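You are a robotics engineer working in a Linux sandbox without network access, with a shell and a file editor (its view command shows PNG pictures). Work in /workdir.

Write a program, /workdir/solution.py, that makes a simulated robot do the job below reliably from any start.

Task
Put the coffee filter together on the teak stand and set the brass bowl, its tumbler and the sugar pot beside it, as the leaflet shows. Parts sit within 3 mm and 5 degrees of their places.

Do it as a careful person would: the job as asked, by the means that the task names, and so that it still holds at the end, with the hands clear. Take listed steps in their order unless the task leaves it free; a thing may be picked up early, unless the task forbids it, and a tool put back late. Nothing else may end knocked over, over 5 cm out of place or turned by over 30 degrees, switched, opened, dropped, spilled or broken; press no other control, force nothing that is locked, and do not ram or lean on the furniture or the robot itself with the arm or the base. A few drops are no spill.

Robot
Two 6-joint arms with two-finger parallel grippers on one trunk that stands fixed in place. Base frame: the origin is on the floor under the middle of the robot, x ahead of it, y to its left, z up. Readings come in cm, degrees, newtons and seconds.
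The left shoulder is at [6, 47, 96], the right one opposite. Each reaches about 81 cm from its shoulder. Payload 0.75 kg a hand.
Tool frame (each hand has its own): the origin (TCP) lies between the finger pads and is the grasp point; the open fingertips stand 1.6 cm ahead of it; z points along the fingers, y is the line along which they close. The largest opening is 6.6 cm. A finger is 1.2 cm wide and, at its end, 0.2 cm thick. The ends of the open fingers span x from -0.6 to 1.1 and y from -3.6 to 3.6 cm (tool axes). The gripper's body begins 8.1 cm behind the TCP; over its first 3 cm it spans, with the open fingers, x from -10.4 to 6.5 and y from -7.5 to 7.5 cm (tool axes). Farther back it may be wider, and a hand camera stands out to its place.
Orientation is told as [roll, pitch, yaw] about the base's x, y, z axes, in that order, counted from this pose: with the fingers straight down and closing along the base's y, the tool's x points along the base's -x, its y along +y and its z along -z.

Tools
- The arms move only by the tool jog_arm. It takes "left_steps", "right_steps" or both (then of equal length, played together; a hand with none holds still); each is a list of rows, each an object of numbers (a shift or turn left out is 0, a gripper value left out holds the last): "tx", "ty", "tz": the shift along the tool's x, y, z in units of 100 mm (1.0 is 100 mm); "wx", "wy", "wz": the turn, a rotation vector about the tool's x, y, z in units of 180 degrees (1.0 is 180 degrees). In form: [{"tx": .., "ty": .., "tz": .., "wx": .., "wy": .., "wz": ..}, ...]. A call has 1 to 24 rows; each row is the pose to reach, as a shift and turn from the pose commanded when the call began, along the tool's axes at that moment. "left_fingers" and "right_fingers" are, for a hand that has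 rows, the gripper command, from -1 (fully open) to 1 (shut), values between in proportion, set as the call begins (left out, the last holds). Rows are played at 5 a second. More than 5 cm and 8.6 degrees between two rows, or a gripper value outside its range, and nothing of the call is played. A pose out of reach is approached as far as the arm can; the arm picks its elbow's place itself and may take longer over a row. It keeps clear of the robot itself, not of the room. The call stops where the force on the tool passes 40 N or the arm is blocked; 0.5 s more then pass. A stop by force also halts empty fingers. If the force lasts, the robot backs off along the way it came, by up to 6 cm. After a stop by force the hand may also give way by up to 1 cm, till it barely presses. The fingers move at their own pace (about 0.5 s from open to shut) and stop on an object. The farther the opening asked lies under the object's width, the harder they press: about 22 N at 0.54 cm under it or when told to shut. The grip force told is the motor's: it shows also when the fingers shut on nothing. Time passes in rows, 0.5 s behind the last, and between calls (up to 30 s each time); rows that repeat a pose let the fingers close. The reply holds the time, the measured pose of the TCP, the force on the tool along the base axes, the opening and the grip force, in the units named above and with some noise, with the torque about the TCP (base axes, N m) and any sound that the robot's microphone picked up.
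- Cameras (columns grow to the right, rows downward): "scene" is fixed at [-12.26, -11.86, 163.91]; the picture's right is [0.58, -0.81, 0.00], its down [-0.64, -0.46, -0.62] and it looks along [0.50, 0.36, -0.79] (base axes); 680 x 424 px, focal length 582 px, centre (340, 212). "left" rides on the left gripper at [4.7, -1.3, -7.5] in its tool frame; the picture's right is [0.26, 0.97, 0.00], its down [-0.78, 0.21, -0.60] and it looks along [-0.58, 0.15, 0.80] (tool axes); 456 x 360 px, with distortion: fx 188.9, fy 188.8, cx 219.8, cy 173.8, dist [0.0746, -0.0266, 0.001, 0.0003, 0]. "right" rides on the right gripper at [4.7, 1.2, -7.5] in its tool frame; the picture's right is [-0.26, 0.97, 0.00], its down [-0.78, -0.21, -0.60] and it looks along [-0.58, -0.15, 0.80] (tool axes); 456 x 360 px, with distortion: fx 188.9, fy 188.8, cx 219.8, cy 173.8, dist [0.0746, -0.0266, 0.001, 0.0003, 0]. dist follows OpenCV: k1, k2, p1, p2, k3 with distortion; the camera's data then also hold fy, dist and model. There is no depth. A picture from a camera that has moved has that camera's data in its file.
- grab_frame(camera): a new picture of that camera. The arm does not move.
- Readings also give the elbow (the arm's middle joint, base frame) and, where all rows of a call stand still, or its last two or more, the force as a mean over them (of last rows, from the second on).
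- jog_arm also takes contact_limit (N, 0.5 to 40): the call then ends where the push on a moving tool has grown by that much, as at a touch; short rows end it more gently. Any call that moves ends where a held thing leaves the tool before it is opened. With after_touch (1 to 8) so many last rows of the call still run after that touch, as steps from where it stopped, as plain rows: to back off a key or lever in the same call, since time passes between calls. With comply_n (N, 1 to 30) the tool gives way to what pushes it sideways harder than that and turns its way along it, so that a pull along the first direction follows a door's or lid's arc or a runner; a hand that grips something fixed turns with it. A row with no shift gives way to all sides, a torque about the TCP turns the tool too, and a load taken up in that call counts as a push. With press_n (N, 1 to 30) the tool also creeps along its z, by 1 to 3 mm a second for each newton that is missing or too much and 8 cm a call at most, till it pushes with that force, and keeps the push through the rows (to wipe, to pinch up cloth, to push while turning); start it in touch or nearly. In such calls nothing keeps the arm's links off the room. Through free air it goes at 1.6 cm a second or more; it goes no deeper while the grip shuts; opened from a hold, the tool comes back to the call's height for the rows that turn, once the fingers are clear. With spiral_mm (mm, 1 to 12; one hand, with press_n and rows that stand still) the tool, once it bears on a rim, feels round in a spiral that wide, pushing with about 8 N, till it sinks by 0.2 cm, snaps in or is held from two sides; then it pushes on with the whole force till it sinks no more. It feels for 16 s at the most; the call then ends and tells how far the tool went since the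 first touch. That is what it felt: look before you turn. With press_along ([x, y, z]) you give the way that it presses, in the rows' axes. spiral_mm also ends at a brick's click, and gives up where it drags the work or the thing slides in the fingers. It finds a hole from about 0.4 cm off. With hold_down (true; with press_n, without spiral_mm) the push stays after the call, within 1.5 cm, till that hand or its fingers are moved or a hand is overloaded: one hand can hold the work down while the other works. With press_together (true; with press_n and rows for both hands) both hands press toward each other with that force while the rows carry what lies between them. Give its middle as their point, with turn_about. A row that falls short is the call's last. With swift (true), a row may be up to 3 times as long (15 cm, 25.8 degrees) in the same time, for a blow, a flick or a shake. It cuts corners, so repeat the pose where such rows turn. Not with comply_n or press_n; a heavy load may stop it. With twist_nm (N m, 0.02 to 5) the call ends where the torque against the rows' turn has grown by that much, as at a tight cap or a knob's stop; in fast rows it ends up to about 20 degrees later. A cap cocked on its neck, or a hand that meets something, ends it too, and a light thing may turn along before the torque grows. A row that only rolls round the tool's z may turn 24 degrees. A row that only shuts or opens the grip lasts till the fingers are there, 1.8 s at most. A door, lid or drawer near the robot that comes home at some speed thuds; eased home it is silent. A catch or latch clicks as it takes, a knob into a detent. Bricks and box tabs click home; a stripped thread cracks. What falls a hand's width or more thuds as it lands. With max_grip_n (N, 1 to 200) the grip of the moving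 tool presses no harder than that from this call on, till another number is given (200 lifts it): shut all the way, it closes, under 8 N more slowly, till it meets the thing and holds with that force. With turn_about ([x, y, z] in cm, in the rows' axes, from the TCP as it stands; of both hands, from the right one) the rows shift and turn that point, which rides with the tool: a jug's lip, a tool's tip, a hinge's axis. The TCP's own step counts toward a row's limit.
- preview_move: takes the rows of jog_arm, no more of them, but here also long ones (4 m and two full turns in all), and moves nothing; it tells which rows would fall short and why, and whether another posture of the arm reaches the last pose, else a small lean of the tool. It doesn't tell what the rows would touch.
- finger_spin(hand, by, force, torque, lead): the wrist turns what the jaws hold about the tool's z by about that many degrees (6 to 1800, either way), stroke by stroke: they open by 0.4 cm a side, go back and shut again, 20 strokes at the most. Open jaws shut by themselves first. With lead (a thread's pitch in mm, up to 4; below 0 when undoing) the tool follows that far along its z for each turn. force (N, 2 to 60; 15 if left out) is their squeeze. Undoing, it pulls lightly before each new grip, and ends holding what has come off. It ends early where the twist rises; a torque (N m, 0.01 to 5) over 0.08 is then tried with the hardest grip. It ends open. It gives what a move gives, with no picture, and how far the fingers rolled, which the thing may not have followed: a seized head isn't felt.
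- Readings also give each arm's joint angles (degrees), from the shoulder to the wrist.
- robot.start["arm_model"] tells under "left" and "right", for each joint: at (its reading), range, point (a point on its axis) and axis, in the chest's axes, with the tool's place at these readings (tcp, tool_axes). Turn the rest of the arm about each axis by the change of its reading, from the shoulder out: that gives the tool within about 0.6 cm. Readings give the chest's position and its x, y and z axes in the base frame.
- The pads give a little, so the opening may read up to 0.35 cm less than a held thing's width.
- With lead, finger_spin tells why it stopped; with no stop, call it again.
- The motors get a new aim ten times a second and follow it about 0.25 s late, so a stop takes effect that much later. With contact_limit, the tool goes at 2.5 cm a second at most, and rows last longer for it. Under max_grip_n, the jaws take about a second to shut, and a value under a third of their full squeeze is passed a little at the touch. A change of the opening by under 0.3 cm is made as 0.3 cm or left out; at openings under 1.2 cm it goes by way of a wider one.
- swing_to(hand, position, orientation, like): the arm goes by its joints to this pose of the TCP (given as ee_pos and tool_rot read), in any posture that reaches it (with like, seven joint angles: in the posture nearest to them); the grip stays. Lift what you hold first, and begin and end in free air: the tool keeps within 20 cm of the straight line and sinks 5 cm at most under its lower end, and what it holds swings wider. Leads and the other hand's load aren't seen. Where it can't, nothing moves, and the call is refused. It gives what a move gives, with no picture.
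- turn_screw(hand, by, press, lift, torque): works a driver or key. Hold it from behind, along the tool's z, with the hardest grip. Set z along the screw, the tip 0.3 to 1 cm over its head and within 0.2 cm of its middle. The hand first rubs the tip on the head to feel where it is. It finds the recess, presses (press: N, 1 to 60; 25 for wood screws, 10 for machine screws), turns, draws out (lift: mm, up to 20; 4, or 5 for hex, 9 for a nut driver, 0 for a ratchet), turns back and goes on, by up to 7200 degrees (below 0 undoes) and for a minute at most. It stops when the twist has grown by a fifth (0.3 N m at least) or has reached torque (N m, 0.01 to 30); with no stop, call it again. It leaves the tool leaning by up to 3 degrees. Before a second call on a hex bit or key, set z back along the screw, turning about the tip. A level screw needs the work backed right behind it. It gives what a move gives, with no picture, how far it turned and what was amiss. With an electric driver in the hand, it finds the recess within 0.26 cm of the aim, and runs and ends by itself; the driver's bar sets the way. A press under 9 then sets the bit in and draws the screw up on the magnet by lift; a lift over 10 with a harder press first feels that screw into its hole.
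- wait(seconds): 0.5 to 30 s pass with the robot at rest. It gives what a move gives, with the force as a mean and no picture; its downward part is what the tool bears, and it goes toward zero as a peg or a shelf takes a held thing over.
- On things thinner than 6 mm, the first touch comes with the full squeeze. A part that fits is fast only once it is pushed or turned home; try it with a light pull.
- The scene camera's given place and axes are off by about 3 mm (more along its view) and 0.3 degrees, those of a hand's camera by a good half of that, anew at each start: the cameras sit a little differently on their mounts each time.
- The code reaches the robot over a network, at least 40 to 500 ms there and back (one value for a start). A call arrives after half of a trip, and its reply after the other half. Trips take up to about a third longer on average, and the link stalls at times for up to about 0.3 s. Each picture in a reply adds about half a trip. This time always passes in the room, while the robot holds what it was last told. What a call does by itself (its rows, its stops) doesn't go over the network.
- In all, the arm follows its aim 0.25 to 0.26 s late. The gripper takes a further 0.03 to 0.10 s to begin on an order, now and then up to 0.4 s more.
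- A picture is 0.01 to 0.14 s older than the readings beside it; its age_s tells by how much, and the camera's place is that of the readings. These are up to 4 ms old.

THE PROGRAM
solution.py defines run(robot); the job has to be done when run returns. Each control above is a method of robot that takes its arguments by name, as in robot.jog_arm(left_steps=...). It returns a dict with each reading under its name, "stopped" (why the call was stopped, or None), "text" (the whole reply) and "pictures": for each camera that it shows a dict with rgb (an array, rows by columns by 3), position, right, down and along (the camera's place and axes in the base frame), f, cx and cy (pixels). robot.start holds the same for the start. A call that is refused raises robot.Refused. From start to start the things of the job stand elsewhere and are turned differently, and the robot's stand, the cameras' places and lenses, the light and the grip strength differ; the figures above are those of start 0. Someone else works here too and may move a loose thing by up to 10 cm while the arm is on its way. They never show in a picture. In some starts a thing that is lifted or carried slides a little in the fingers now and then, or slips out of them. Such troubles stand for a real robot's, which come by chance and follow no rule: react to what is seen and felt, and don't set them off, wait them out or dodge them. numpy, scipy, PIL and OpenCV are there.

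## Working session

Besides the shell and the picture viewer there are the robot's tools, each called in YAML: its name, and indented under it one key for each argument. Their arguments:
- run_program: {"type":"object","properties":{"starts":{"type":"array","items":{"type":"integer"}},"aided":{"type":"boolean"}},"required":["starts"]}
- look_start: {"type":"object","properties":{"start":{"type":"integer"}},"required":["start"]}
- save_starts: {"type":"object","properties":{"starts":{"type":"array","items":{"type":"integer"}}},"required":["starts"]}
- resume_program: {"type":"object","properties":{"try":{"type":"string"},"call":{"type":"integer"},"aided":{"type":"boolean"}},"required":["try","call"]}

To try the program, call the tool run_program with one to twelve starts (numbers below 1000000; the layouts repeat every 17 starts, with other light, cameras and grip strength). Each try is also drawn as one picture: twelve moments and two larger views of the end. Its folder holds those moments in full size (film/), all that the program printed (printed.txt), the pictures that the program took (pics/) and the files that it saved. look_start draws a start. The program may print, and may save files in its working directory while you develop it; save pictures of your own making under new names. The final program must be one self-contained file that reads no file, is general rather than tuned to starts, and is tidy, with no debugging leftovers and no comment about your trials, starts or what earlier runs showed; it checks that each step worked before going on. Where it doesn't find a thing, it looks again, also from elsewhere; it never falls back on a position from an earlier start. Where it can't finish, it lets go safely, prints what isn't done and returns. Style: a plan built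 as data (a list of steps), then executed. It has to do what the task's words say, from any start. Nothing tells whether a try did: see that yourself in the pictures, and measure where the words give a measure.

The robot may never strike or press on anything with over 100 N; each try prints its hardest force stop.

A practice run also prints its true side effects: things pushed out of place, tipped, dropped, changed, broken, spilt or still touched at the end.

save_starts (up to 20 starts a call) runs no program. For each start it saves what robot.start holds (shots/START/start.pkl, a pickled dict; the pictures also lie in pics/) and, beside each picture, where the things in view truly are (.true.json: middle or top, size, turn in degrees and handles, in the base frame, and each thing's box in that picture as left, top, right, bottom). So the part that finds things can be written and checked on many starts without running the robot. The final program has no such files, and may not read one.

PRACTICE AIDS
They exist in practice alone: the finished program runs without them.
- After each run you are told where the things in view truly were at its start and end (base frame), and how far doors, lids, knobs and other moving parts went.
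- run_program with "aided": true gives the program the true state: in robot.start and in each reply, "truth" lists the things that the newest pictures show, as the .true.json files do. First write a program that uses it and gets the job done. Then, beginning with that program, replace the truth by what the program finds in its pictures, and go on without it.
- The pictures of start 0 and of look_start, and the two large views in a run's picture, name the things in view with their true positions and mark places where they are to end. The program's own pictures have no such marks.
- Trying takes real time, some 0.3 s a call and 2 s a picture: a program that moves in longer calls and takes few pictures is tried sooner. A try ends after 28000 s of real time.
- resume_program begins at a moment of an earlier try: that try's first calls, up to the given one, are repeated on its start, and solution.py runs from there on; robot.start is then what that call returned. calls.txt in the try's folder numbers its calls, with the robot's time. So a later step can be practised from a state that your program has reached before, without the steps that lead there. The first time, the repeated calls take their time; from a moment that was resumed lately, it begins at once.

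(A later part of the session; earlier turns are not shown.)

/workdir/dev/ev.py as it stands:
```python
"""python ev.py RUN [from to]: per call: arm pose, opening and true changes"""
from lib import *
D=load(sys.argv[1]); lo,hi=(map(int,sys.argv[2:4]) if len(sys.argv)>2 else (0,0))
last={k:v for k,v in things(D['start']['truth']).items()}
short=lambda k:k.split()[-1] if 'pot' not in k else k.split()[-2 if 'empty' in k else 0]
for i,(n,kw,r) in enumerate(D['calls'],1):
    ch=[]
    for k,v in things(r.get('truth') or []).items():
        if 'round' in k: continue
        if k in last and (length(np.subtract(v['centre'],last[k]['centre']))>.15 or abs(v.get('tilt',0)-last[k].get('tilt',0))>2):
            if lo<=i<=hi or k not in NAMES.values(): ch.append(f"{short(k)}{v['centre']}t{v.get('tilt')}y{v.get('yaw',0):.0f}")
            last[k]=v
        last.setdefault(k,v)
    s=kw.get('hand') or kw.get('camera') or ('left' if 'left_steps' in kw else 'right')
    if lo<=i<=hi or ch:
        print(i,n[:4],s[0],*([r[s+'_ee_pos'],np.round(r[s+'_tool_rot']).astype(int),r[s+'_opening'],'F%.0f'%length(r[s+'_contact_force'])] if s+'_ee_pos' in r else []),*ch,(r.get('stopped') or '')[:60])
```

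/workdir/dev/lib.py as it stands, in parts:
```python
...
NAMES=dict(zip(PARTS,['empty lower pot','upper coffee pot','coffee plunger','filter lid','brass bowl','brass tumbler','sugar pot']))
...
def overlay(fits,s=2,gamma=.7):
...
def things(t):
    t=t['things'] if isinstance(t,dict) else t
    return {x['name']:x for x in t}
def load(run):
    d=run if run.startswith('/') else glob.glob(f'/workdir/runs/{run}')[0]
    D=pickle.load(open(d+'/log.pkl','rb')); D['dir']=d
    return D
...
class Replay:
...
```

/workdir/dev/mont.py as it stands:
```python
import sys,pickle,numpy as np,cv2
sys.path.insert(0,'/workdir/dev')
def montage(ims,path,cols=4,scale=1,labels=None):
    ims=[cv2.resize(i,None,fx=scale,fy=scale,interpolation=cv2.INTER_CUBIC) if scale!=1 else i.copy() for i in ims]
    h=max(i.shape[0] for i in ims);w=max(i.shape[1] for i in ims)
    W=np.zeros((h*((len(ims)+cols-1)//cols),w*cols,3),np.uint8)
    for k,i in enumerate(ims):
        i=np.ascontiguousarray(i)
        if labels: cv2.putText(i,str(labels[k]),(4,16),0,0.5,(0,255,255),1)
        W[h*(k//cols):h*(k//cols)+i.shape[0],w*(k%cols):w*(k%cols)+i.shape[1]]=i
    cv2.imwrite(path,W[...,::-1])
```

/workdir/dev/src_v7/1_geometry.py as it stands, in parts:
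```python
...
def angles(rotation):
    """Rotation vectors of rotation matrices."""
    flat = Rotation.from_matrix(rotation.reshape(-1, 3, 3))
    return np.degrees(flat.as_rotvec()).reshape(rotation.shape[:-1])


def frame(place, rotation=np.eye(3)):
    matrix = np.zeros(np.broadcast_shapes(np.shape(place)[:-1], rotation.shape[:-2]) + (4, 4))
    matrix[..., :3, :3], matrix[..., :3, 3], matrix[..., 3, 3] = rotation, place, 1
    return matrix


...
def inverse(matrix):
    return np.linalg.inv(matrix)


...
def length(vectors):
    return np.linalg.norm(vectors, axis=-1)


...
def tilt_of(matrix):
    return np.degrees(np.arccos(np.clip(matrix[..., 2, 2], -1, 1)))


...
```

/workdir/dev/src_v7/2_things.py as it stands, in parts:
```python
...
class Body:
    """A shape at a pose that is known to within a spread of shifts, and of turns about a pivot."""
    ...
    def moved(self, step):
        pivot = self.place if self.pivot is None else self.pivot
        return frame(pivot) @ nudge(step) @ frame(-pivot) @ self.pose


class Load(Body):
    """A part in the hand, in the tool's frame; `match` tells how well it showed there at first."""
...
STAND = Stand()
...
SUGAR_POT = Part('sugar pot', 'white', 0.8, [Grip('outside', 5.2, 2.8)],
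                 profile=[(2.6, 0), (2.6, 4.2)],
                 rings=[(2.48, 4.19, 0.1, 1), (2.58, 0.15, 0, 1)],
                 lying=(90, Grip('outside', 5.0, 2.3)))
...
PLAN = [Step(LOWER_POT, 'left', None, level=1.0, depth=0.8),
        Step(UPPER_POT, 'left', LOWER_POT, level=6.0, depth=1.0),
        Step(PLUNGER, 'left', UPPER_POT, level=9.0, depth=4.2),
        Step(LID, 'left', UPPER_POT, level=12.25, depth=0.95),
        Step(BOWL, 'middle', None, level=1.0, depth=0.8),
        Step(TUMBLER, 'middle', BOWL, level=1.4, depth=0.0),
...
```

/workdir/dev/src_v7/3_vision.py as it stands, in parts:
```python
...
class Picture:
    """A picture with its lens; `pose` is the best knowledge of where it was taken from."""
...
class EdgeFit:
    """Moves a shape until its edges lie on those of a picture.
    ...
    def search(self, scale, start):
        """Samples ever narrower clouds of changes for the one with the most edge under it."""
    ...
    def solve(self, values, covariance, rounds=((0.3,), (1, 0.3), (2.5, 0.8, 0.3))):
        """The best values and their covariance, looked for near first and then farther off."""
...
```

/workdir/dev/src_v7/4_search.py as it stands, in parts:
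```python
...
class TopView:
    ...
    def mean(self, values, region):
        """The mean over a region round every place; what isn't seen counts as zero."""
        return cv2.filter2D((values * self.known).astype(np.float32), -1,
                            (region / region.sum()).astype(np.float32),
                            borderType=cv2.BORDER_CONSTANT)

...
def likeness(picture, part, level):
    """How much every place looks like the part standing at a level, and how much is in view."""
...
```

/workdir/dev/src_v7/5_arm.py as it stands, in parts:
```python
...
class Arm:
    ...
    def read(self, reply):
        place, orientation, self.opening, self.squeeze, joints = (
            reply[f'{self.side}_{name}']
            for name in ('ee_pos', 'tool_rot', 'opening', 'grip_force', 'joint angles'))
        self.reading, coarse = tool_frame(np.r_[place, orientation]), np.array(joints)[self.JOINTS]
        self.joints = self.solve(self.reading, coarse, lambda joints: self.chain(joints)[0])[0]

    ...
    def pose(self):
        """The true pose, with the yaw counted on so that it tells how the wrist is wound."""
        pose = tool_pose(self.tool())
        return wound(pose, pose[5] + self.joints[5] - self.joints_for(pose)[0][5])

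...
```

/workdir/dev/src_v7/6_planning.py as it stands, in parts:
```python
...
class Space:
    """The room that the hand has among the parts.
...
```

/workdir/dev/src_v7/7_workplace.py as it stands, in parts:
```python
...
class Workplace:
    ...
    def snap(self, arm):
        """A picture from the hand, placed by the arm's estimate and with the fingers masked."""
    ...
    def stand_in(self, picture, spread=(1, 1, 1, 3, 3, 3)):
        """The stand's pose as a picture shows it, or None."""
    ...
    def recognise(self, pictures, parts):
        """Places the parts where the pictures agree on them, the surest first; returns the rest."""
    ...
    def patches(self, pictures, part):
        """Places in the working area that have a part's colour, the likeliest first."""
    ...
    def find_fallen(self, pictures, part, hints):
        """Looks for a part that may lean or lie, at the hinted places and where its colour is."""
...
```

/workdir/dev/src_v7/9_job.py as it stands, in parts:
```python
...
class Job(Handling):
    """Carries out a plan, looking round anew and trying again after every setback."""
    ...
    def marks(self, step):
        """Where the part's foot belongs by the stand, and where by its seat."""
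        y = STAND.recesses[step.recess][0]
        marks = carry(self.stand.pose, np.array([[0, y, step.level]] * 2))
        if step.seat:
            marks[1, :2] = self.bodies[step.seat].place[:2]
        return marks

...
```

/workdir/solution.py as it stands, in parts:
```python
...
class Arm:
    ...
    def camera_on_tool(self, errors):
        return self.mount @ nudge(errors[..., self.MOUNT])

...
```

```bash
cd /workdir; export OMP_NUM_THREADS=1 OPENBLAS_NUM_THREADS=1; python dev/ev.py 033_start236 200 257 | cut -c1-170 | grep -v "grab l $\|grab r $"; sed -n 62,86p runs/033_start236/notes.txt | cut -c1-150
```

```text
200 jog_ r [43.83, -0.64, 82.06] [ 13  -8 -22] 0.48 F18 bowl[45.4, 2.3, 81.1]t1y-108 
203 jog_ r [43.85, -0.76, 80.75] [ 12  -8 -22] 0.48 F7 bowl[45.4, 2.2, 79.8]t1y-108 
205 jog_ r [43.85, -0.51, 81.02] [ 13  -8 -22] 0.48 F13 bowl[45.5, 2.4, 80.0]t1y-108 
206 jog_ r [43.94, -0.51, 80.9] [ 13  -8 -22] 0.48 F2 
207 jog_ r [43.82, -0.71, 80.79] [ 12  -8 -22] 0.48 F1 bowl[45.4, 2.2, 79.8]t1y-108 
208 jog_ r [43.94, -0.59, 80.85] [ 13  -8 -22] 0.48 F4 bowl[45.5, 2.3, 79.9]t1y-108 
209 jog_ r [43.83, -0.6, 80.82] [ 13  -8 -22] 0.48 F6 
210 jog_ r [43.9, -0.6, 79.94] [ 13  -8 -22] 0.48 F16 bowl[45.5, 2.4, 79.0]t0y-108 
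212 jog_ r [43.8, -0.65, 80.3] [ 12  -8 -22] 0.48 F6 bowl[45.4, 2.3, 79.3]t1y-108 
213 jog_ r [43.79, -0.72, 80.42] [ 12  -8 -22] 0.48 F7 
214 jog_ r [43.88, -0.74, 80.55] [ 12  -8 -22] 0.48 F8 bowl[45.5, 2.2, 79.5]t1y-108 
216 jog_ r [43.77, -0.69, 80.6] [ 12  -8 -22] 0.48 F21 bowl[45.3, 2.3, 79.6]t1y-108 
217 jog_ r [43.78, -0.7, 80.75] [ 12  -8 -22] 0.48 F14 bowl[45.4, 2.2, 79.8]t1y-108 
218 jog_ r [43.81, -0.69, 80.8] [ 12  -8 -22] 0.48 F14 
219 jog_ r [43.84, -0.64, 80.85] [ 12  -8 -22] 0.48 F8 
220 jog_ r [43.98, -0.52, 79.97] [ 13  -8 -22] 0.48 F6 bowl[45.5, 2.4, 79.0]t0y-108 
222 jog_ r [44.08, -0.39, 80.98] [ 13  -8 -22] 0.48 F18 bowl[45.7, 2.6, 80.1]t0y-108 
223 jog_ r [43.98, -0.61, 80.96] [ 12  -8 -22] 0.48 F3 bowl[45.5, 2.3, 80.0]t1y-108 
225 jog_ r [43.92, -0.75, 80.72] [ 12  -8 -22] 0.48 F14 bowl[45.5, 2.2, 79.7]t1y-108 
226 jog_ r [44.02, -0.7, 80.75] [ 12  -8 -22] 0.48 F12 
227 jog_ r [44.06, -0.58, 80.82] [ 13  -8 -22] 0.48 F10 bowl[45.7, 2.4, 79.8]t1y-108 
228 jog_ r [43.99, -0.66, 80.79] [ 12  -8 -22] 0.48 F3 bowl[45.5, 2.3, 79.8]t1y-108 
229 jog_ r [44.01, -0.5, 80.12] [ 13  -8 -22] 0.48 F8 plunger[45.3, 12.0, 87.0]t0y179 lid[45.4, 12.1, 89.6]t0y-111 bowl[45.6, 2.5, 79.4]t2y-108 
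230 grab r stand[45.6, 2.5, 76.9]t0y-89 
231 jog_ r [44.17, -0.24, 80.84] [ 13  -8 -22] 0.48 F12 upper[45.4, 12.1, 85.6]t0y-179 bowl[45.8, 2.7, 79.9]t1y-108 
232 jog_ r [43.96, -0.47, 81.04] [ 10  -7 -22] 0.48 F20 bowl[45.5, 2.4, 80.0]t3y-108 
233 jog_ r [44.1, -0.53, 80.94] [ 10  -8 -22] 0.48 F5 bowl[45.7, 2.4, 79.8]t3y-108 
235 jog_ r [44.25, -0.59, 80.83] [ 12  -7 -22] 0.48 F21 bowl[45.9, 2.4, 79.9]t1y-108 
236 jog_ r [44.11, -0.54, 80.81] [ 12  -8 -22] 0.48 F21 bowl[45.7, 2.4, 79.9]t1y-108 
237 jog_ r [44.07, -0.52, 80.78] [ 13  -8 -22] 0.48 F4 
238 jog_ r [44.07, -0.51, 80.83] [ 12  -8 -22] 0.48 F15 
239 jog_ r [44.07, -0.49, 80.84] [ 13  -8 -22] 0.48 F13 
240 jog_ r [44.07, -0.47, 80.87] [ 13  -8 -22] 0.48 F12 
241 jog_ r [44.15, -0.37, 80.34] [ 13  -8 -22] 0.46 F8 bowl[45.7, 2.6, 79.5]t0y-108 
243 jog_ r [44.2, -0.19, 81.14] [ 14  -8 -22] 0.48 F17 bowl[45.8, 2.8, 80.3]t1y-108 
244 jog_ r [43.85, -0.67, 81.01] [ 12  -7 -22] 0.48 F9 bowl[45.5, 2.3, 80.1]t1y-108 
245 jog_ r [43.68, -0.6, 80.91] [ 12  -8 -22] 0.48 F18 bowl[45.3, 2.3, 80.0]t1y-108 
247 jog_ r [43.73, -0.51, 80.92] [ 12  -8 -22] 0.48 F20 
248 jog_ r [43.8, -0.55, 81.0] [ 12  -8 -22] 0.48 F17 bowl[45.4, 2.4, 80.1]t1y-108 
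249 jog_ r [43.88, -0.46, 81.29] [ 12  -8 -22] 0.48 F9 bowl[45.5, 2.5, 80.4]t1y-108 
250 jog_ r [43.65, -0.52, 81.07] [ 12  -7 -22] 0.48 F3 bowl[45.2, 2.4, 80.1]t1y-108 
251 jog_ r [43.77, -0.39, 81.12] [ 13  -8 -22] 0.48 F8 bowl[45.4, 2.5, 80.2]t1y-108 
252 jog_ r [43.71, -0.47, 81.1] [ 12  -8 -22] 0.48 F4 
253 jog_ r [43.91, -0.46, 79.98] [ 13  -8 -22] 0.48 F5 bowl[45.5, 2.5, 79.1]t1y-108 
255 jog_ r [43.81, -0.49, 79.87] [ 12  -8 -22] 2.28 F15 
256 jog_ r [43.34, -1.08, 83.49] [ 13  -8 -22] 2.28 F17 
173 grasp brass bowl 1.8 right 3.9 [ 44.06 -21.62  79.01  14.    -5.   -10.  ]
178 sight brass bowl 0.6955633 [ 43.91 -17.8   76.01] 0.0 0.47
180 sight brass bowl 0.71865654 [ 43.96 -17.83  76.03] 0.0 0.07
187 load brass 0.56/120 teak  0.39/23 [ 43.86 -17.89  77.67] 0.4 [0.61 2.82 3.65] 0.48
202 load brass 0.66/120 teak  0.71/58 [45.83  2.69 79.4 ] 0.13 [0.6  2.82 3.65] 0.48
204 load brass 0.66/119 teak  0.69/41 [45.88  2.51 78.07] 0.32 [0.6  2.82 3.65] 0.48
211 load brass 0.65/118 teak  0.60/36 [45.94  2.73 77.31] 0.69 [0.6  2.86 3.62] 0.48
211 seat [0. 0. 0.]
211    off [0.05 0.04 0.31] [0.05 0.04 0.31] 0.69
215 load brass 0.65/119 teak  0.67/42 [45.9   2.55 77.87] 0.42 [0.61 2.84 3.64] 0.48
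221 load brass 0.66/119 teak  0.63/38 [45.99  2.8  77.35] 0.45 [0.6  2.84 3.62] 0.48
221 seat [-0.02 -0.02  0.  ]
221    off [0.08 0.11 0.35] [0.08 0.11 0.35] 0.45
224 load brass 0.66/120 teak  0.64/47 [45.99  2.67 78.32] 0.06 [0.61 2.84 3.62] 0.48
230 load brass 0.66/114 teak  0.61/35 [46.08  2.93 77.62] 3.13 [0.57 3.04 3.51] 0.48
230 seat [ 0.1  -0.06  0.  ]
230    off [0.11 0.21 0.62] [0.11 0.21 0.62] 3.13
234 load brass 0.67/118 teak  0.68/45 [46.01  2.63 78.15] 2.35 [0.56 2.83 3.61] 0.48
242 load brass 0.68/116 teak  0.66/42 [46.15  2.94 77.77] 1.29 [0.55 2.87 3.6 ] 0.46
242 seat [-0.01  0.05  0.  ]
242    off [0.15 0.18 0.77] [0.15 0.18 0.77] 1.29
246 load brass 0.65/116 teak  0.68/35 [45.61  2.55 77.96] 0.6 [0.57 2.86 3.61] 0.48
254 load brass 0.65/116 teak  0.66/33 [45.89  2.62 77.08] 0.24 [0.57 2.82 3.55] 0.48
254 seat [-0.23 -0.07  0.  ]
254    off [-0.06 -0.16  0.08] [-0.06 -0.16  0.08] 0.24
```

```bash
cd /workdir; export OMP_NUM_THREADS=1 OPENBLAS_NUM_THREADS=1; cat > dev/se.py <<'E'
"""seating trials: measured against true offsets"""
from lib import *
import re
Z={'lower pot':80.0,'upper pot':85.6,'plunger':87.0,'lid':89.6,'brass bowl':79.0,'brass tumbler':81.1,'sugar pot':79.1}
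Y={'lower pot':9.6,'upper pot':9.6,'plunger':9.6,'lid':9.6,'brass bowl':0,'brass tumbler':0,'sugar pot':-9.6}
NM={p.name:n for p,n in NAMES.items()}
rows=[]
for pat in sys.argv[1:]:
  for d in sorted(glob.glob('/workdir/runs/'+pat)):
    try: D=load(d)
    except Exception: continue
    L=open(d+'/notes.txt').read().split('\n'); part=None
    for k,l in enumerate(L):
        g=re.match(r'(\d+) grasp (\D+?) [\d.-]+ ',l)
        if g: part=g[2]; n=0
        if re.match(r'\d+ seat ',l) and 'off' in L[k+1]:
            i=int(l.split()[0]); v=[float(x) for x in re.findall(r'-?\d+\.?\d*(?:e-?\d+)?',L[k+1].split('off')[1])]
            st={}
            for c in D['calls'][:i]:
                if c[2].get('truth'): st.update(things(c[2]['truth']))
            tr=None
            if NM[part] in st and 'teak coffee stand' in st:
                tr=np.array(st[NM[part]]['centre'])-[*st['teak coffee stand']['centre'][:2],Z[part]]-[0,Y[part],0]
            rows.append((part,n,d[-12:],i,max(np.hypot(*v[:2]),np.hypot(*v[3:5])),v[2],v[6],tr)); n+=1
for part in Z:
    r=[x for x in rows if x[0]==part]; f=[x for x in r if x[1]==0]
    print(part,len(f),'first trials,',len(r)-len(f),'retries; z of first',np.percentile([x[5] for x in f],[0,10,50,90,100]).round(2))
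    for x in r:
        if (x[4]>(0.16 if x[1]==0 else 0.25) or abs(x[5])>(0.67 if part=='plunger' else .28) or x[6]>3.5): print('    ',x[1:4],'xy %.2f z %.2f tilt %.1f'%x[4:7],'true',x[7])
E
python dev/se.py '029_*' '03[013]_*' 2>&1 | cut -c1-130
```

```text
lower pot 22 first trials, 6 retries; z of first [-0.11 -0.08  0.    0.06  0.39]
     (0, '029_start224', 50) xy 0.16 z 0.38 tilt 2.5 true None
     (0, '029_start228', 47) xy 0.37 z -0.08 tilt 1.2 true None
     (0, '030_start228', 46) xy 0.27 z -0.11 tilt 1.1 true [-0.1  0.   0. ]
     (0, '031_start228', 50) xy 0.21 z 0.39 tilt 0.6 true [ 0.1 -0.1  0.4]
     (0, '031_start230', 44) xy 0.16 z 0.03 tilt 0.1 true [ 0.1 -0.   0. ]
     (0, '033_start236', 50) xy 0.17 z 0.03 tilt 0.4 true [ 0.  -0.1  0. ]
upper pot 22 first trials, 4 retries; z of first [-0.1  -0.08 -0.04  0.04  0.06]
     (0, '029_start222', 82) xy 0.21 z -0.04 tilt 0.2 true None
     (0, '029_start231', 78) xy 0.22 z 0.01 tilt 0.4 true None
     (0, '031_start224', 90) xy 0.22 z 0.04 tilt 0.3 true [ 0.2 -0.1  0.1]
     (0, '031_start227', 90) xy 0.18 z 0.05 tilt 0.2 true [0. 0. 0.]
plunger 22 first trials, 4 retries; z of first [-0.08 -0.05  0.08  0.15  0.21]
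     (0, '029_start223', 138) xy 0.27 z -0.02 tilt 0.3 true None
     (0, '029_start224', 130) xy 0.16 z -0.05 tilt 0.5 true None
     (0, '031_start224', 131) xy 0.22 z -0.00 tilt 0.5 true [ 0.2 -0.   0. ]
     (0, '031_start230', 138) xy 0.19 z -0.08 tilt 0.8 true [ 0. -0.  0.]
lid 22 first trials, 6 retries; z of first [-0.08 -0.06 -0.01  0.07  0.72]
     (0, '029_start228', 154) xy 0.16 z -0.05 tilt 0.1 true None
     (0, '030_start224', 150) xy 0.29 z 0.72 tilt 1.3 true [ 0.2 -0.1  0.9]
     (1, '030_start224', 155) xy 0.27 z 0.73 tilt 1.2 true [ 0.1 -0.1  0.9]
     (2, '030_start224', 165) xy 0.37 z 0.68 tilt 2.4 true [ 0.3 -0.1  0.9]
     (3, '030_start224', 170) xy 0.21 z 0.78 tilt 0.9 true [0.1 0.1 1. ]
     (4, '030_start224', 176) xy 0.14 z 0.72 tilt 1.2 true [ 0.  -0.1  0.9]
brass bowl 22 first trials, 7 retries; z of first [-0.08 -0.06  0.04  0.29  0.4 ]
     (0, '029_start224', 211) xy 0.15 z 0.40 tilt 0.4 true None
     (0, '030_start211', 184) xy 0.22 z 0.05 tilt 0.7 true [0.1 0.1 0. ]
     (0, '030_start224', 229) xy 0.15 z 0.40 tilt 0.4 true [ 0.1 -0.1  0.4]
     (0, '033_start236', 211) xy 0.06 z 0.31 tilt 0.7 true [0.1 0.  0. ]
     (1, '033_start236', 221) xy 0.14 z 0.35 tilt 0.5 true [0.1 0.  0. ]
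     (2, '033_start236', 230) xy 0.24 z 0.62 tilt 3.1 true [0.  0.  0.4]
     (3, '033_start236', 242) xy 0.23 z 0.77 tilt 1.3 true [0.1 0.1 0.5]
brass tumbler 23 first trials, 6 retries; z of first [-0.05 -0.03  0.01  0.03  0.03]
     (0, '029_start227', 314) xy 0.25 z 0.02 tilt 0.5 true None
     (0, '029_start230', 236) xy 0.20 z -0.01 tilt 0.3 true None
     (0, '030_start225', 227) xy 0.16 z -0.01 tilt 0.3 true [0.1 0.  0. ]
     (1, '030_start225', 238) xy 0.56 z 0.07 tilt 1.3 true [0.3 0.3 0.1]
     (2, '030_start225', 249) xy 0.27 z 0.01 tilt 0.2 true [-0.1 -0.1  0. ]
     (0, '033_start241', 243) xy 0.21 z 0.03 tilt 0.5 true [ 0.1 -0.1  0. ]
sugar pot 22 first trials, 6 retries; z of first [-0.07 -0.06  0.01  0.03  0.39]
     (0, '029_start225', 307) xy 0.18 z 0.01 tilt 0.5 true None
     (0, '029_start226', 259) xy 0.08 z 0.39 tilt 0.1 true None
     (0, '029_start230', 284) xy 0.19 z 0.00 tilt 0.2 true None
     (0, '030_start228', 274) xy 0.16 z 0.02 tilt 0.4 true [0.2 0.  0. ]
     (0, '031_start230', 308) xy 0.16 z 0.01 tilt 0.1 true [0.1 0.1 0. ]
     (0, '033_start236', 331) xy 0.19 z 0.01 tilt 0.4 true [0.1 0.2 0. ]
```

```bash
cd /workdir; export OMP_NUM_THREADS=1 OPENBLAS_NUM_THREADS=1; nproc; mkdir -p dev/held; cat > dev/hs.py <<'E'
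"""replays a run with its own code and keeps every in-hand picture of the sugar pot"""
from lib import *
import os
R=Replay(sys.argv[1])
ns={'__name__':'x'}; exec(open(R.D['dir']+'/solution.py').read().split('import pickle as _pk')[0],ns)
ns['note']=lambda *a:None; ns['told']=lambda f:''
W=ns['Workplace']; _m=W.measure; out=[]
def measure(self,arm,picture,*a,**k):
    h=arm.held; before=h and h.pose
    fits=_m(self,arm,picture,*a,**k)
    if h and h.shape.name=='sugar pot':
        out.append(dict(i=R.i,pic=dict(vars(picture)),eye=np.linalg.inv(arm.camera_on_tool(arm.errors)),before=before,after=h.pose,match=fits[h.shape].match))
    return fits
W.measure=measure
try: ns['run'](R)
except End as e: print(e)
pickle.dump(out,open('/workdir/dev/held/'+sys.argv[1]+'.pkl','wb'))
E
cd dev; time (ls ../runs | grep -E "^(029|030|031|033)_" | xargs -P $(nproc) -n1 timeout 550 python hs.py) 2>&1 | tail -8; ls held | wc -l
```

```text
1
Still running in the background as job /tmp/bash_jobs.1000/ac785ff06ecd (pid 11716).
```

```bash
cd /workdir; cat /tmp/bash_jobs.1000/ac785ff06ecd/stdout /tmp/bash_jobs.1000/ac785ff06ecd/stderr | tail; ls dev/held | wc -l; cat > dev/ht.py <<'E'
from lib import *
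def pic(d):
    p=Picture.__new__(Picture); vars(p).update(d); return p
C=[(f[-16:-4],c) for f in sorted(glob.glob('/workdir/dev/held/*.pkl')) for c in pickle.load(open(f,'rb'))]
def fit(c,hold,picture=None):
    b=Load(SUGAR_POT,SUGAR_POT.grips[0],hold)
    f=EdgeFit(picture or pic(c['pic']),SUGAR_POT,lambda s:c['eye']@b.moved(s),held=b)
    s,_=f.solve(np.zeros(6),np.diag(b.spread)**2); return f,b.moved(s)
if __name__=='__main__':
    print(len(C))
    C.sort(key=lambda c:c[1]['match']); ims=[];lab=[]
    for r,c in C[:6]+C[-2:]:
        f,_=fit(c,c['before']); im=overlay(f,4); u=(f.at.mean(0)*4).astype(int)
        ims.append(np.ascontiguousarray(im[max(u[1]-340,0):,max(u[0]-300,0):][:680,:600][::1,::1])); lab.append(f'{r} {c["i"]} {f.match:.2f}')
    montage([cv2.resize(i,(450,510),interpolation=cv2.INTER_AREA) for i in ims],'/workdir/pics/crop.png',cols=4,labels=lab)
E
export OMP_NUM_THREADS=1 OPENBLAS_NUM_THREADS=1; cd dev; python ht.py
```

```text
Setback: the plunger is not where it was
All parts are in their places.
All parts are in their places.
Setback: the lower pot is not where it was
All parts are in their places.
22

real	16m50.247s
user	16m31.457s
sys	0m12.769s
22
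101
```

View /workdir/pics/crop.png

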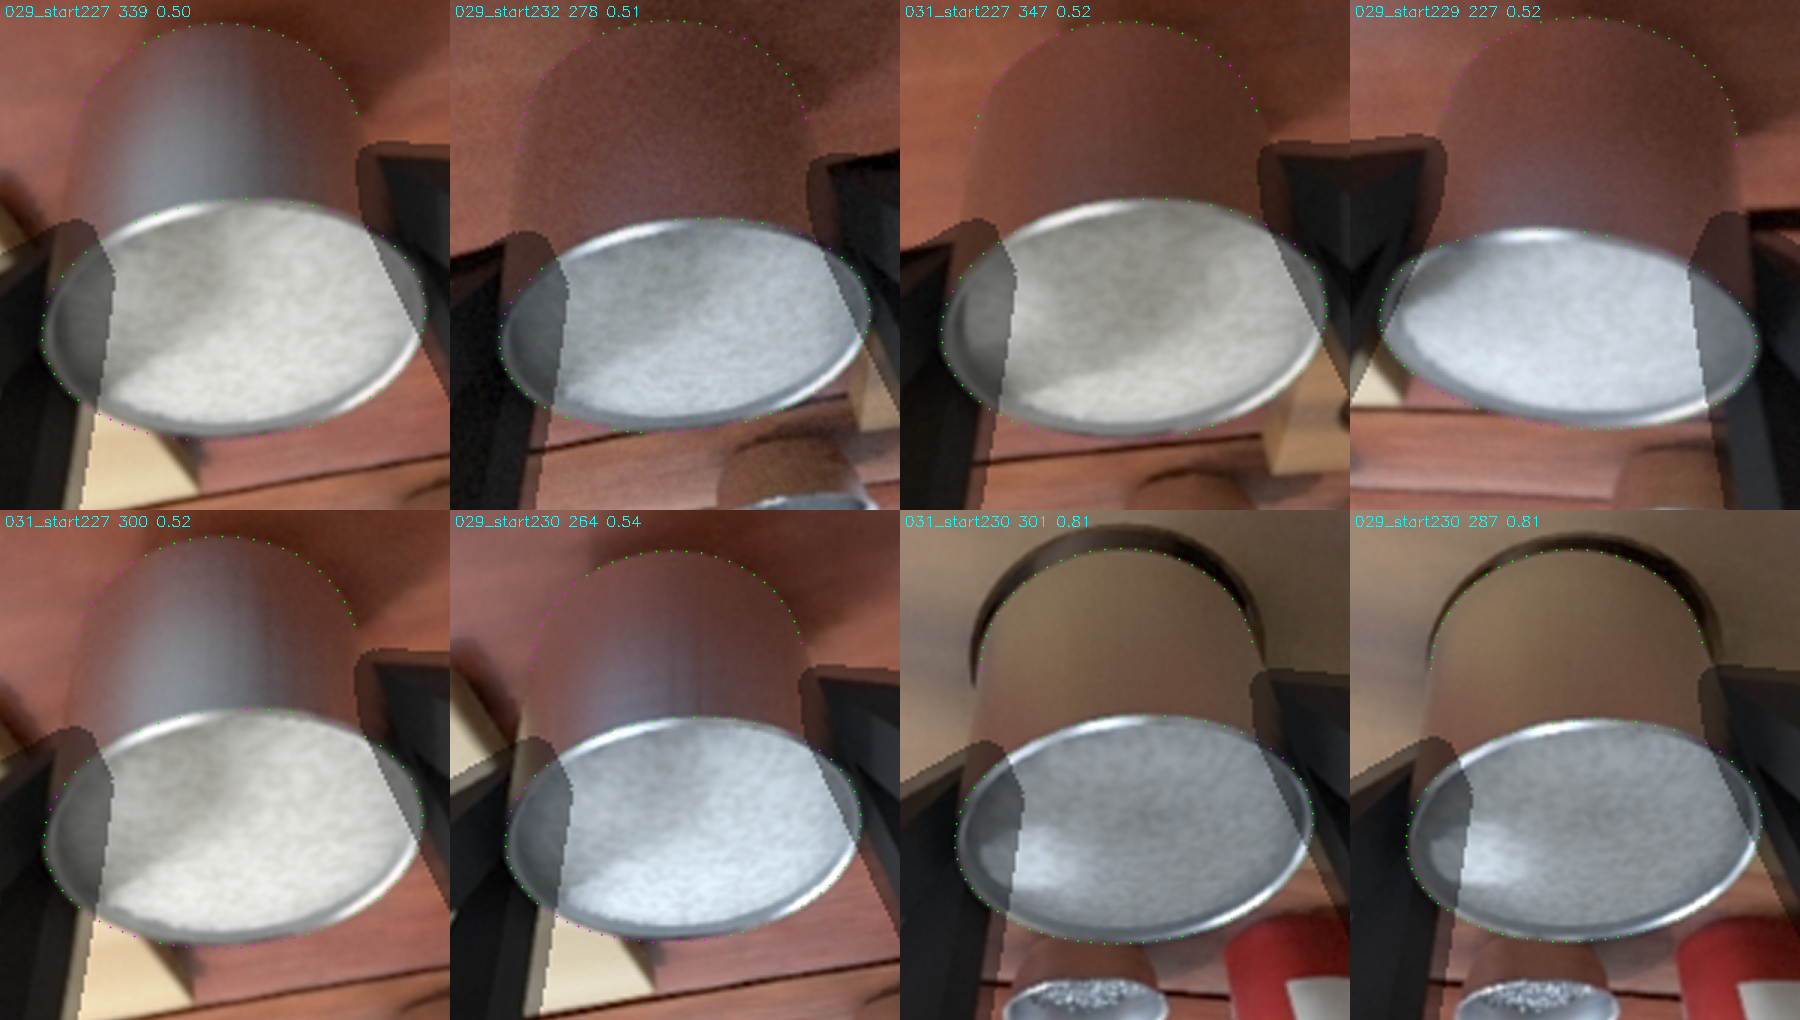

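```bash
cd /workdir/dev; export OMP_NUM_THREADS=1 OPENBLAS_NUM_THREADS=1; cat > hu.py <<'E'
from ht import *
def file_pic(run,name):
    d=json.load(open(f'/workdir/runs/{run}/pics/{name}.json')); d['rgb']=cv2.imread(f'/workdir/runs/{run}/pics/{name}.png')[...,::-1].copy(); return Picture(d)
if __name__=='__main__':
  left=[c for r,c in C if r=='033_start241'][0]
  ps=[]
  for n in ('279_left','280_left','282_left','285_left'):
    p=file_pic('032_start241',n); p.clear=left['pic']['clear']; ps.append(p)
  print(left['before'][:3,3],left['match'])
  V={'now':[(2.48,4.19,0.1,1),(2.58,0.15,0,1)],'rim':[(2.48,4.19,0.1,1)],'rim0':[(2.48,4.19,0.1,0)],'rim0+foot':[(2.48,4.19,0.1,0),(2.58,0.15,0,1)],'rim0+foot0':[(2.48,4.19,0.1,0),(2.58,0.15,0,0)]}
  for k,v in V.items():
    SUGAR_POT.held_rings=v; m=[];d=[];wrong=[]
    for r,c in C:
        f,h=fit(c,c['before']); m.append(f.match); d.append(np.r_[h[:3,3]-c['after'][:3,3]])
    for r,c in C[::5]:
        f,h=fit(c,frame([0,0,-1.4])@c['after']); wrong.append(f.match if length(h[:3,3]-c['after'][:3,3])>0.5 else 0)
    print(k,np.percentile(m,[0,10,50,90]),'shift',np.abs(d).mean(0),np.abs(d).max(0),'wrong',max(wrong).__round__(2),'241:',[round(fit(left,left['before'],p)[0].match,2) for p in ps])
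E
python hu.py
```

```text
[1.16 0.   2.61] 0.60891604
now [0.5  0.55 0.65 0.77] shift [0. 0. 0.] [0. 0. 0.] wrong 0 241: [np.float32(0.2), np.float32(0.18), np.float32(0.64), np.float32(0.16)]
rim [0.52 0.61 0.72 0.79] shift [0.02 0.01 0.01] [0.2  0.03 0.06] wrong 0 241: [np.float32(0.69), np.float32(0.69), np.float32(0.68), np.float32(0.69)]
rim0 [0.55 0.67 0.73 0.79] shift [0.02 0.01 0.01] [0.16 0.03 0.06] wrong 0.43 241: [np.float32(0.26), np.float32(0.28), np.float32(0.68), np.float32(0.3)]
rim0+foot [0.52 0.58 0.69 0.77] shift [0. 0. 0.] [0.01 0.01 0.02] wrong 0.4 241: [np.float32(0.31), np.float32(0.3), np.float32(0.3), np.float32(0.23)]
rim0+foot0 [0.57 0.62 0.7  0.77] shift [0.01 0.   0.01] [0.12 0.01 0.08] wrong 0 241: [np.float32(0.33), np.float32(0.32), np.float32(0.32), np.float32(0.21)]
```

```bash
cd /workdir/dev; export OMP_NUM_THREADS=1 OPENBLAS_NUM_THREADS=1; cat > hv.py <<'E'
from hu import *
left=[c for r,c in C if r=='033_start241'][0]
ims=[];lab=[]
def show(f,l):
    im=overlay(f,4); ims.append(cv2.resize(im[100:780,620:1220],(450,510),interpolation=cv2.INTER_AREA)); lab.append(f'{l} {f.match:.2f}')
f,h=fit(left,left['before']); show(f,'033'); print(h[:3,3],angles(h[:3,:3]@left['before'][:3,:3].T), h[:3,2])
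for n,v in (('279_left',SUGAR_POT.rings),('279_left',SUGAR_POT.rings[:1]),('282_left',SUGAR_POT.rings)):
    p=file_pic('032_start241',n); p.clear=left['pic']['clear']; SUGAR_POT.held_rings=v
    f,h=fit(left,left['before'],p); show(f,n); print(h[:3,3],angles(h[:3,:3]@left['before'][:3,:3].T),h[:3,2])
montage(ims,'/workdir/pics/crop.png',cols=4,labels=lab)
for n in ('266_left','268_left','270_left','279_left','282_left'):
    d=json.load(open(f'/workdir/runs/032_start241/pics/{n}.json')); print(n,d['position'],d['along'])
print(left['pic']['pose'][:3,3],left['pic']['pose'][:3,2])
E
python hv.py; grep -A4 "grasp sugar" ../runs/033_start241/notes.txt | cut -c1-150
```

```text
[1.13 0.03 2.73] [-0.47  0.23  0.16] [-0.34 -0.01 -0.94]
[ 1.36 -0.01  2.67] [ 0.28  1.99 -0.1 ] [-0.37  0.01 -0.93]
[1.92 0.02 4.52] [-0.25 -0.05  0.12] [-0.34 -0.   -0.94]
[1.92 0.01 4.53] [-0.12 -0.1   0.06] [-0.34 -0.   -0.94]
266_left [43.66, 15.3, 94.64] [0.6384, -0.0854, -0.765]
268_left [32.53, -0.92, 90.16] [0.8014, 0.1817, -0.5699]
270_left [32.61, -0.98, 88.57] [0.801, 0.1802, -0.5709]
279_left [32.66, -0.97, 86.71] [0.7993, 0.1855, -0.5715]
282_left [32.61, -0.92, 88.11] [0.7969, 0.1874, -0.5744]
[32.82 -1.52 86.24] [ 0.81  0.15 -0.56]
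252 grasp sugar pot 1.48 left 2.8 [ 39.6   -0.33  78.9    0.   -20.     0.  ]
254 sight sugar pot 0.69875354 [39.65 -0.3  76.02] 0.0 0.32
256 sight sugar pot 0.68790025 [39.65 -0.29 76.02] 0.0 0.01
264 load sugar 0.61/95 teak  0.70/47 [39.61 -0.2  77.76] 0.79 [1.13 0.03 2.73] 5.07
275 load sugar 0.62/95 teak  0.57/76 [50.57  6.94 78.98] 0.22 [1.14 0.01 2.7 ] 5.07
```

View /workdir/pics/crop.png

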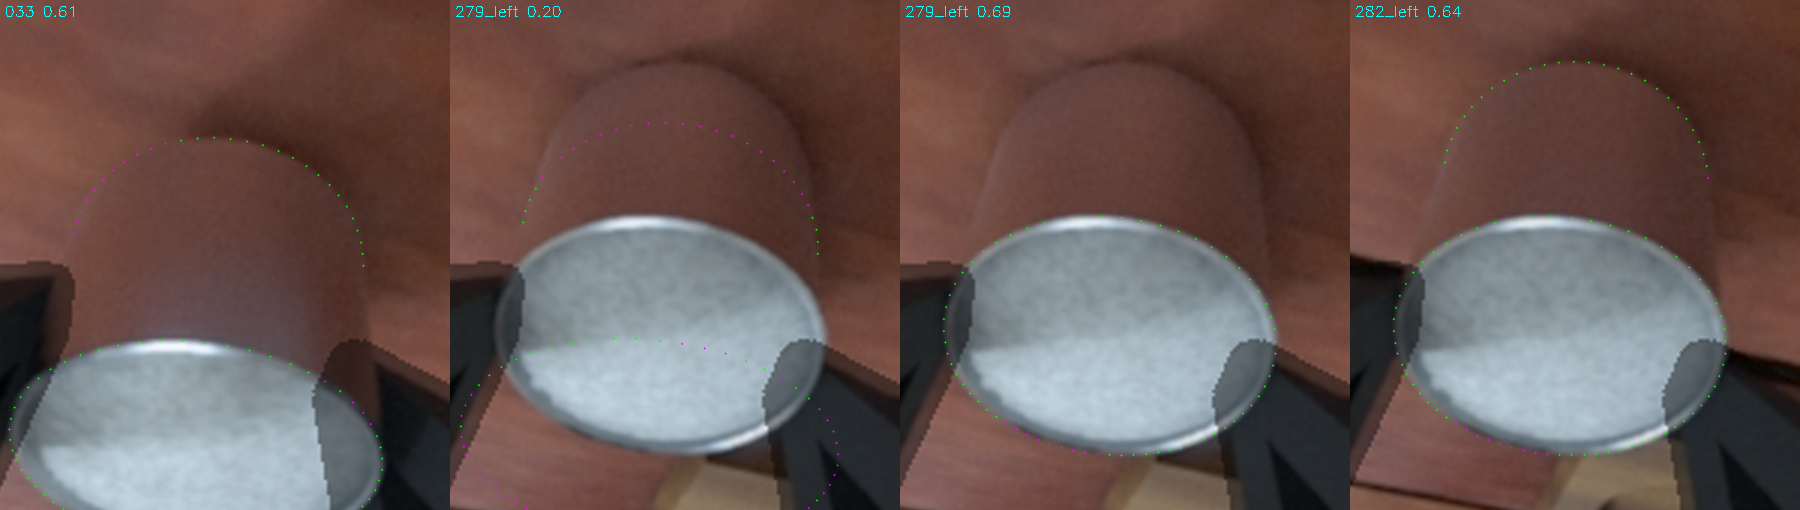

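```bash
cd /workdir/dev; export OMP_NUM_THREADS=1 OPENBLAS_NUM_THREADS=1; cat > hw.py <<'E'
from lib import *
import lib
def file_pic(run,name):
    d=json.load(open(f'/workdir/runs/{run}/pics/{name}.json')); d['rgb']=cv2.imread(f'/workdir/runs/{run}/pics/{name}.png')[...,::-1].copy(); return d
class Fake:
    start=load('033_start241')['start']
    def grab_frame(s,camera): return {'pictures':{camera:s.d}}
def note(*items): print(*(np.round(i,2) if isinstance(i,(float,np.ndarray)) else i for i in items))
lib.note=note
def setup(names):
    r=Fake(); J=Job(r,PLAN); J.stand=Body(STAND,frame([50.5,17.25,76]),J.CREEP)
    for st in PLAN[:-1]:
        J.bodies[st.part]=Body(st.part,frame(J.marks(st._replace(seat=None))[0]),J.SEATED); J.seated.add(st.part)
    J.space=Space(J.stand,J.bodies); P=[]
    for n in names:
        r.d=file_pic('032_start241',n); arm=J.arms['right' in n]; p=J.snap(arm); p.pose=Picture(r.d).pose
        seen=J.stand_in(p)
        if seen is not None: p.pose=J.stand.pose@inverse(seen)@p.pose; P.append(p)
    J.tell_ends_apart=lambda *a:print('ends')
    return J,P
if __name__=='__main__':
  for names in (['303_right','305_right','311_left','313_left'],['344_right','346_right','352_left','354_left']):
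    J,P=setup(names); print(len(P),J.recognise(P,[SUGAR_POT]),J.likeness(P,SUGAR_POT,0).max(),J.bodies[SUGAR_POT].place)
    J.find_fallen(P,SUGAR_POT,[J.bodies[SUGAR_POT].place]); b=J.bodies[SUGAR_POT]; print('->',b.place,tilt_of(b.pose))
E
time python hw.py | cut -c1-150; grep -h "fallen?" ../runs/02[4-9]_*/notes.txt | wc -l
```

```text
4 [] 1.2590348 [39.67 -0.67 76.  ]
  fallen? [39.67 -0.67 76.  ] 0.57 t2 h-100 | 0.57 t2 h-89 | 0.57 t1 h-94 | 0.57 t2 h-83
-> [40.15 -0.47 76.04] 1.9154359177986053
4 [] 1.2576044 [40. -1. 76.]
  fallen? [40. -1. 76.] 0.57 t2 h-90 | 0.56 t2 h-92 | 0.56 t2 h-88 | 0.56 t3 h-96
-> [40.14 -0.49 75.99] 1.9400586764055794
216
real	0m13.175s
user	0m12.518s
sys	0m0.576s
```

```bash
cd /workdir/dev; export OMP_NUM_THREADS=1 OPENBLAS_NUM_THREADS=1; cat > hx.py <<'E'
from hw import *
J,P=setup(['303_right','305_right','311_left','313_left']); J.recognise(P,[SUGAR_POT])
for place in list(itertools.islice(J.patches(P,SUGAR_POT),12)):
    J.patches=lambda *a:[]; J.find_fallen(P,SUGAR_POT,[place])
E
python hx.py | grep fallen | cut -c1-110; cd ..; python - <<'E'
import glob,re
for f in sorted(glob.glob('runs/0[23]*/notes.txt')):
    L=open(f).read().split('\n')
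    for k,l in enumerate(L):
        if re.match(r'\d+ survey \d+ \[\]',l) and 'fallen?' in L[k+1]:
            s=[]
            for m in L[k+1:]:
                if 'fallen?' not in m: break
                g=re.search(r'\[(.*?)\] ([\d.]+) (t\d+)',m); s.append((','.join('%.0f'%float(x) for x in g[1].split()[:2]),g[2],g[3]))
            nxt=[m for m in L[k:] if ' grasp ' in m][:1]
            print(f[5:17],l.split()[0],nxt and nxt[0].split()[2:4],len(s),s[0],max(s,key=lambda x:x[1]) if len(s)>1 else '')
E
```

```text
  fallen? [41.33 -2.   76.  ] 0.57 t1 h-97 | 0.57 t2 h-101 | 0.57 t2 h-92 | 0.57 t2 h-85
  fallen? [50.67 43.67 76.  ] 0.33 t91 h3 | 0.31 t89 h178 | 0.31 t89 h-178 | 0.30 t91 h-2
  fallen? [38.   43.67 76.  ] 0.29 t91 h-90 | 0.29 t89 h90 | 0.29 t91 h-90 | 0.29 t89 h90
  fallen? [41.67 43.67 76.  ] 0.23 t90 h1 | 0.20 t90 h-1 | 0.20 t90 h178 | 0.18 t90 h178
  fallen? [29. 45. 76.] 0.44 t91 h91 | 0.40 t90 h-88 | 0.39 t90 h-151 | 0.37 t18 h110
  fallen? [59.33  0.   76.  ] 0.52 t51 h180 | 0.51 t51 h178 | 0.46 t32 h-37 | 0.44 t31 h-37
  fallen? [45.33 44.   76.  ] 0.18 t36 h95 | 0.18 t91 h-173 | 0.18 t89 h7 | 0.18 t90 h-2
  fallen? [59.33 35.33 76.  ] 0.51 t24 h-90 | 0.47 t33 h-150 | 0.43 t10 h16 | 0.42 t11 h-78
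  fallen? [55.67 35.   76.  ] 0.35 t90 h-43 | 0.35 t90 h-169 | 0.34 t90 h81 | 0.33 t90 h-100
  fallen? [54.33 29.   77.8 ] 0.39 t90 h1 | 0.33 t90 h54 | 0.31 t90 h-127 | 0.31 t90 h-37
  fallen? [29.67 41.33 76.  ] 0.34 t89 h176 | 0.32 t90 h-0 | 0.32 t90 h-63 | 0.30 t90 h90
  fallen? [ 29.33 -10.67  76.  ] 0.54 t90 h90 | 0.48 t90 h-5 | 0.45 t90 h-90 | 0.42 t90 h-11
022_start0/n 165 ['lower', 'pot'] 1 ('50,35', '0.71', 't1') 
022_start0/n 297 ['upper', 'pot'] 1 ('39,33', '0.76', 't0') 
022_start0/n 365 ['plunger', '0.45'] 1 ('40,27', '0.79', 't1') 
022_start0/n 438 ['lid', '0.47'] 1 ('40,18', '0.71', 't2') 
022_start0/n 517 ['brass', 'bowl'] 1 ('51,-2', '0.72', 't1') 
022_start14/ 120 ['lower', 'pot'] 18 ('44,20', '0.38', 't5') ('37,-26', '0.45', 't89')
022_start14/ 148 ['lower', 'pot'] 18 ('44,20', '0.39', 't2') ('54,18', '0.41', 't34')
022_start3/n 122 ['plunger', '0.46'] 1 ('33,23', '0.83', 't0') 
022_start3/n 198 ['lid', '0.43'] 1 ('39,19', '0.73', 't2') 
022_start3/n 270 ['brass', 'bowl'] 1 ('50,8', '0.70', 't1') 
022_start4/n 140 ['upper', 'pot'] 1 ('39,20', '0.82', 't1') 
022_start4/n 162 ['upper', 'pot'] 1 ('31,19', '0.82', 't0') 
022_start4/n 312 ['brass', 'bowl'] 1 ('46,-2', '0.70', 't0') 
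022_start4/n 562 ['brass', 'tumbler'] 1 ('33,-6', '0.82', 't1') 
022_start6/n 118 ['plunger', '0.57'] 1 ('31,7', '0.78', 't1') 
022_start6/n 189 ['lid', '0.41'] 1 ('31,2', '0.82', 't1') 
022_start8/n 178 ['lower', 'pot'] 1 ('44,32', '0.57', 't1') 
022_start8/n 228 ['lower', 'pot'] 1 ('44,32', '0.56', 't1') 
022_start8/n 276 ['lower', 'pot'] 1 ('45,32', '0.58', 't1') 
023_start206 87 ['upper', 'pot'] 1 ('39,38', '0.81', 't1') Traceback (most recent call last):
  File "<stdin>", line 5, in <module>
IndexError: list index out of range
```

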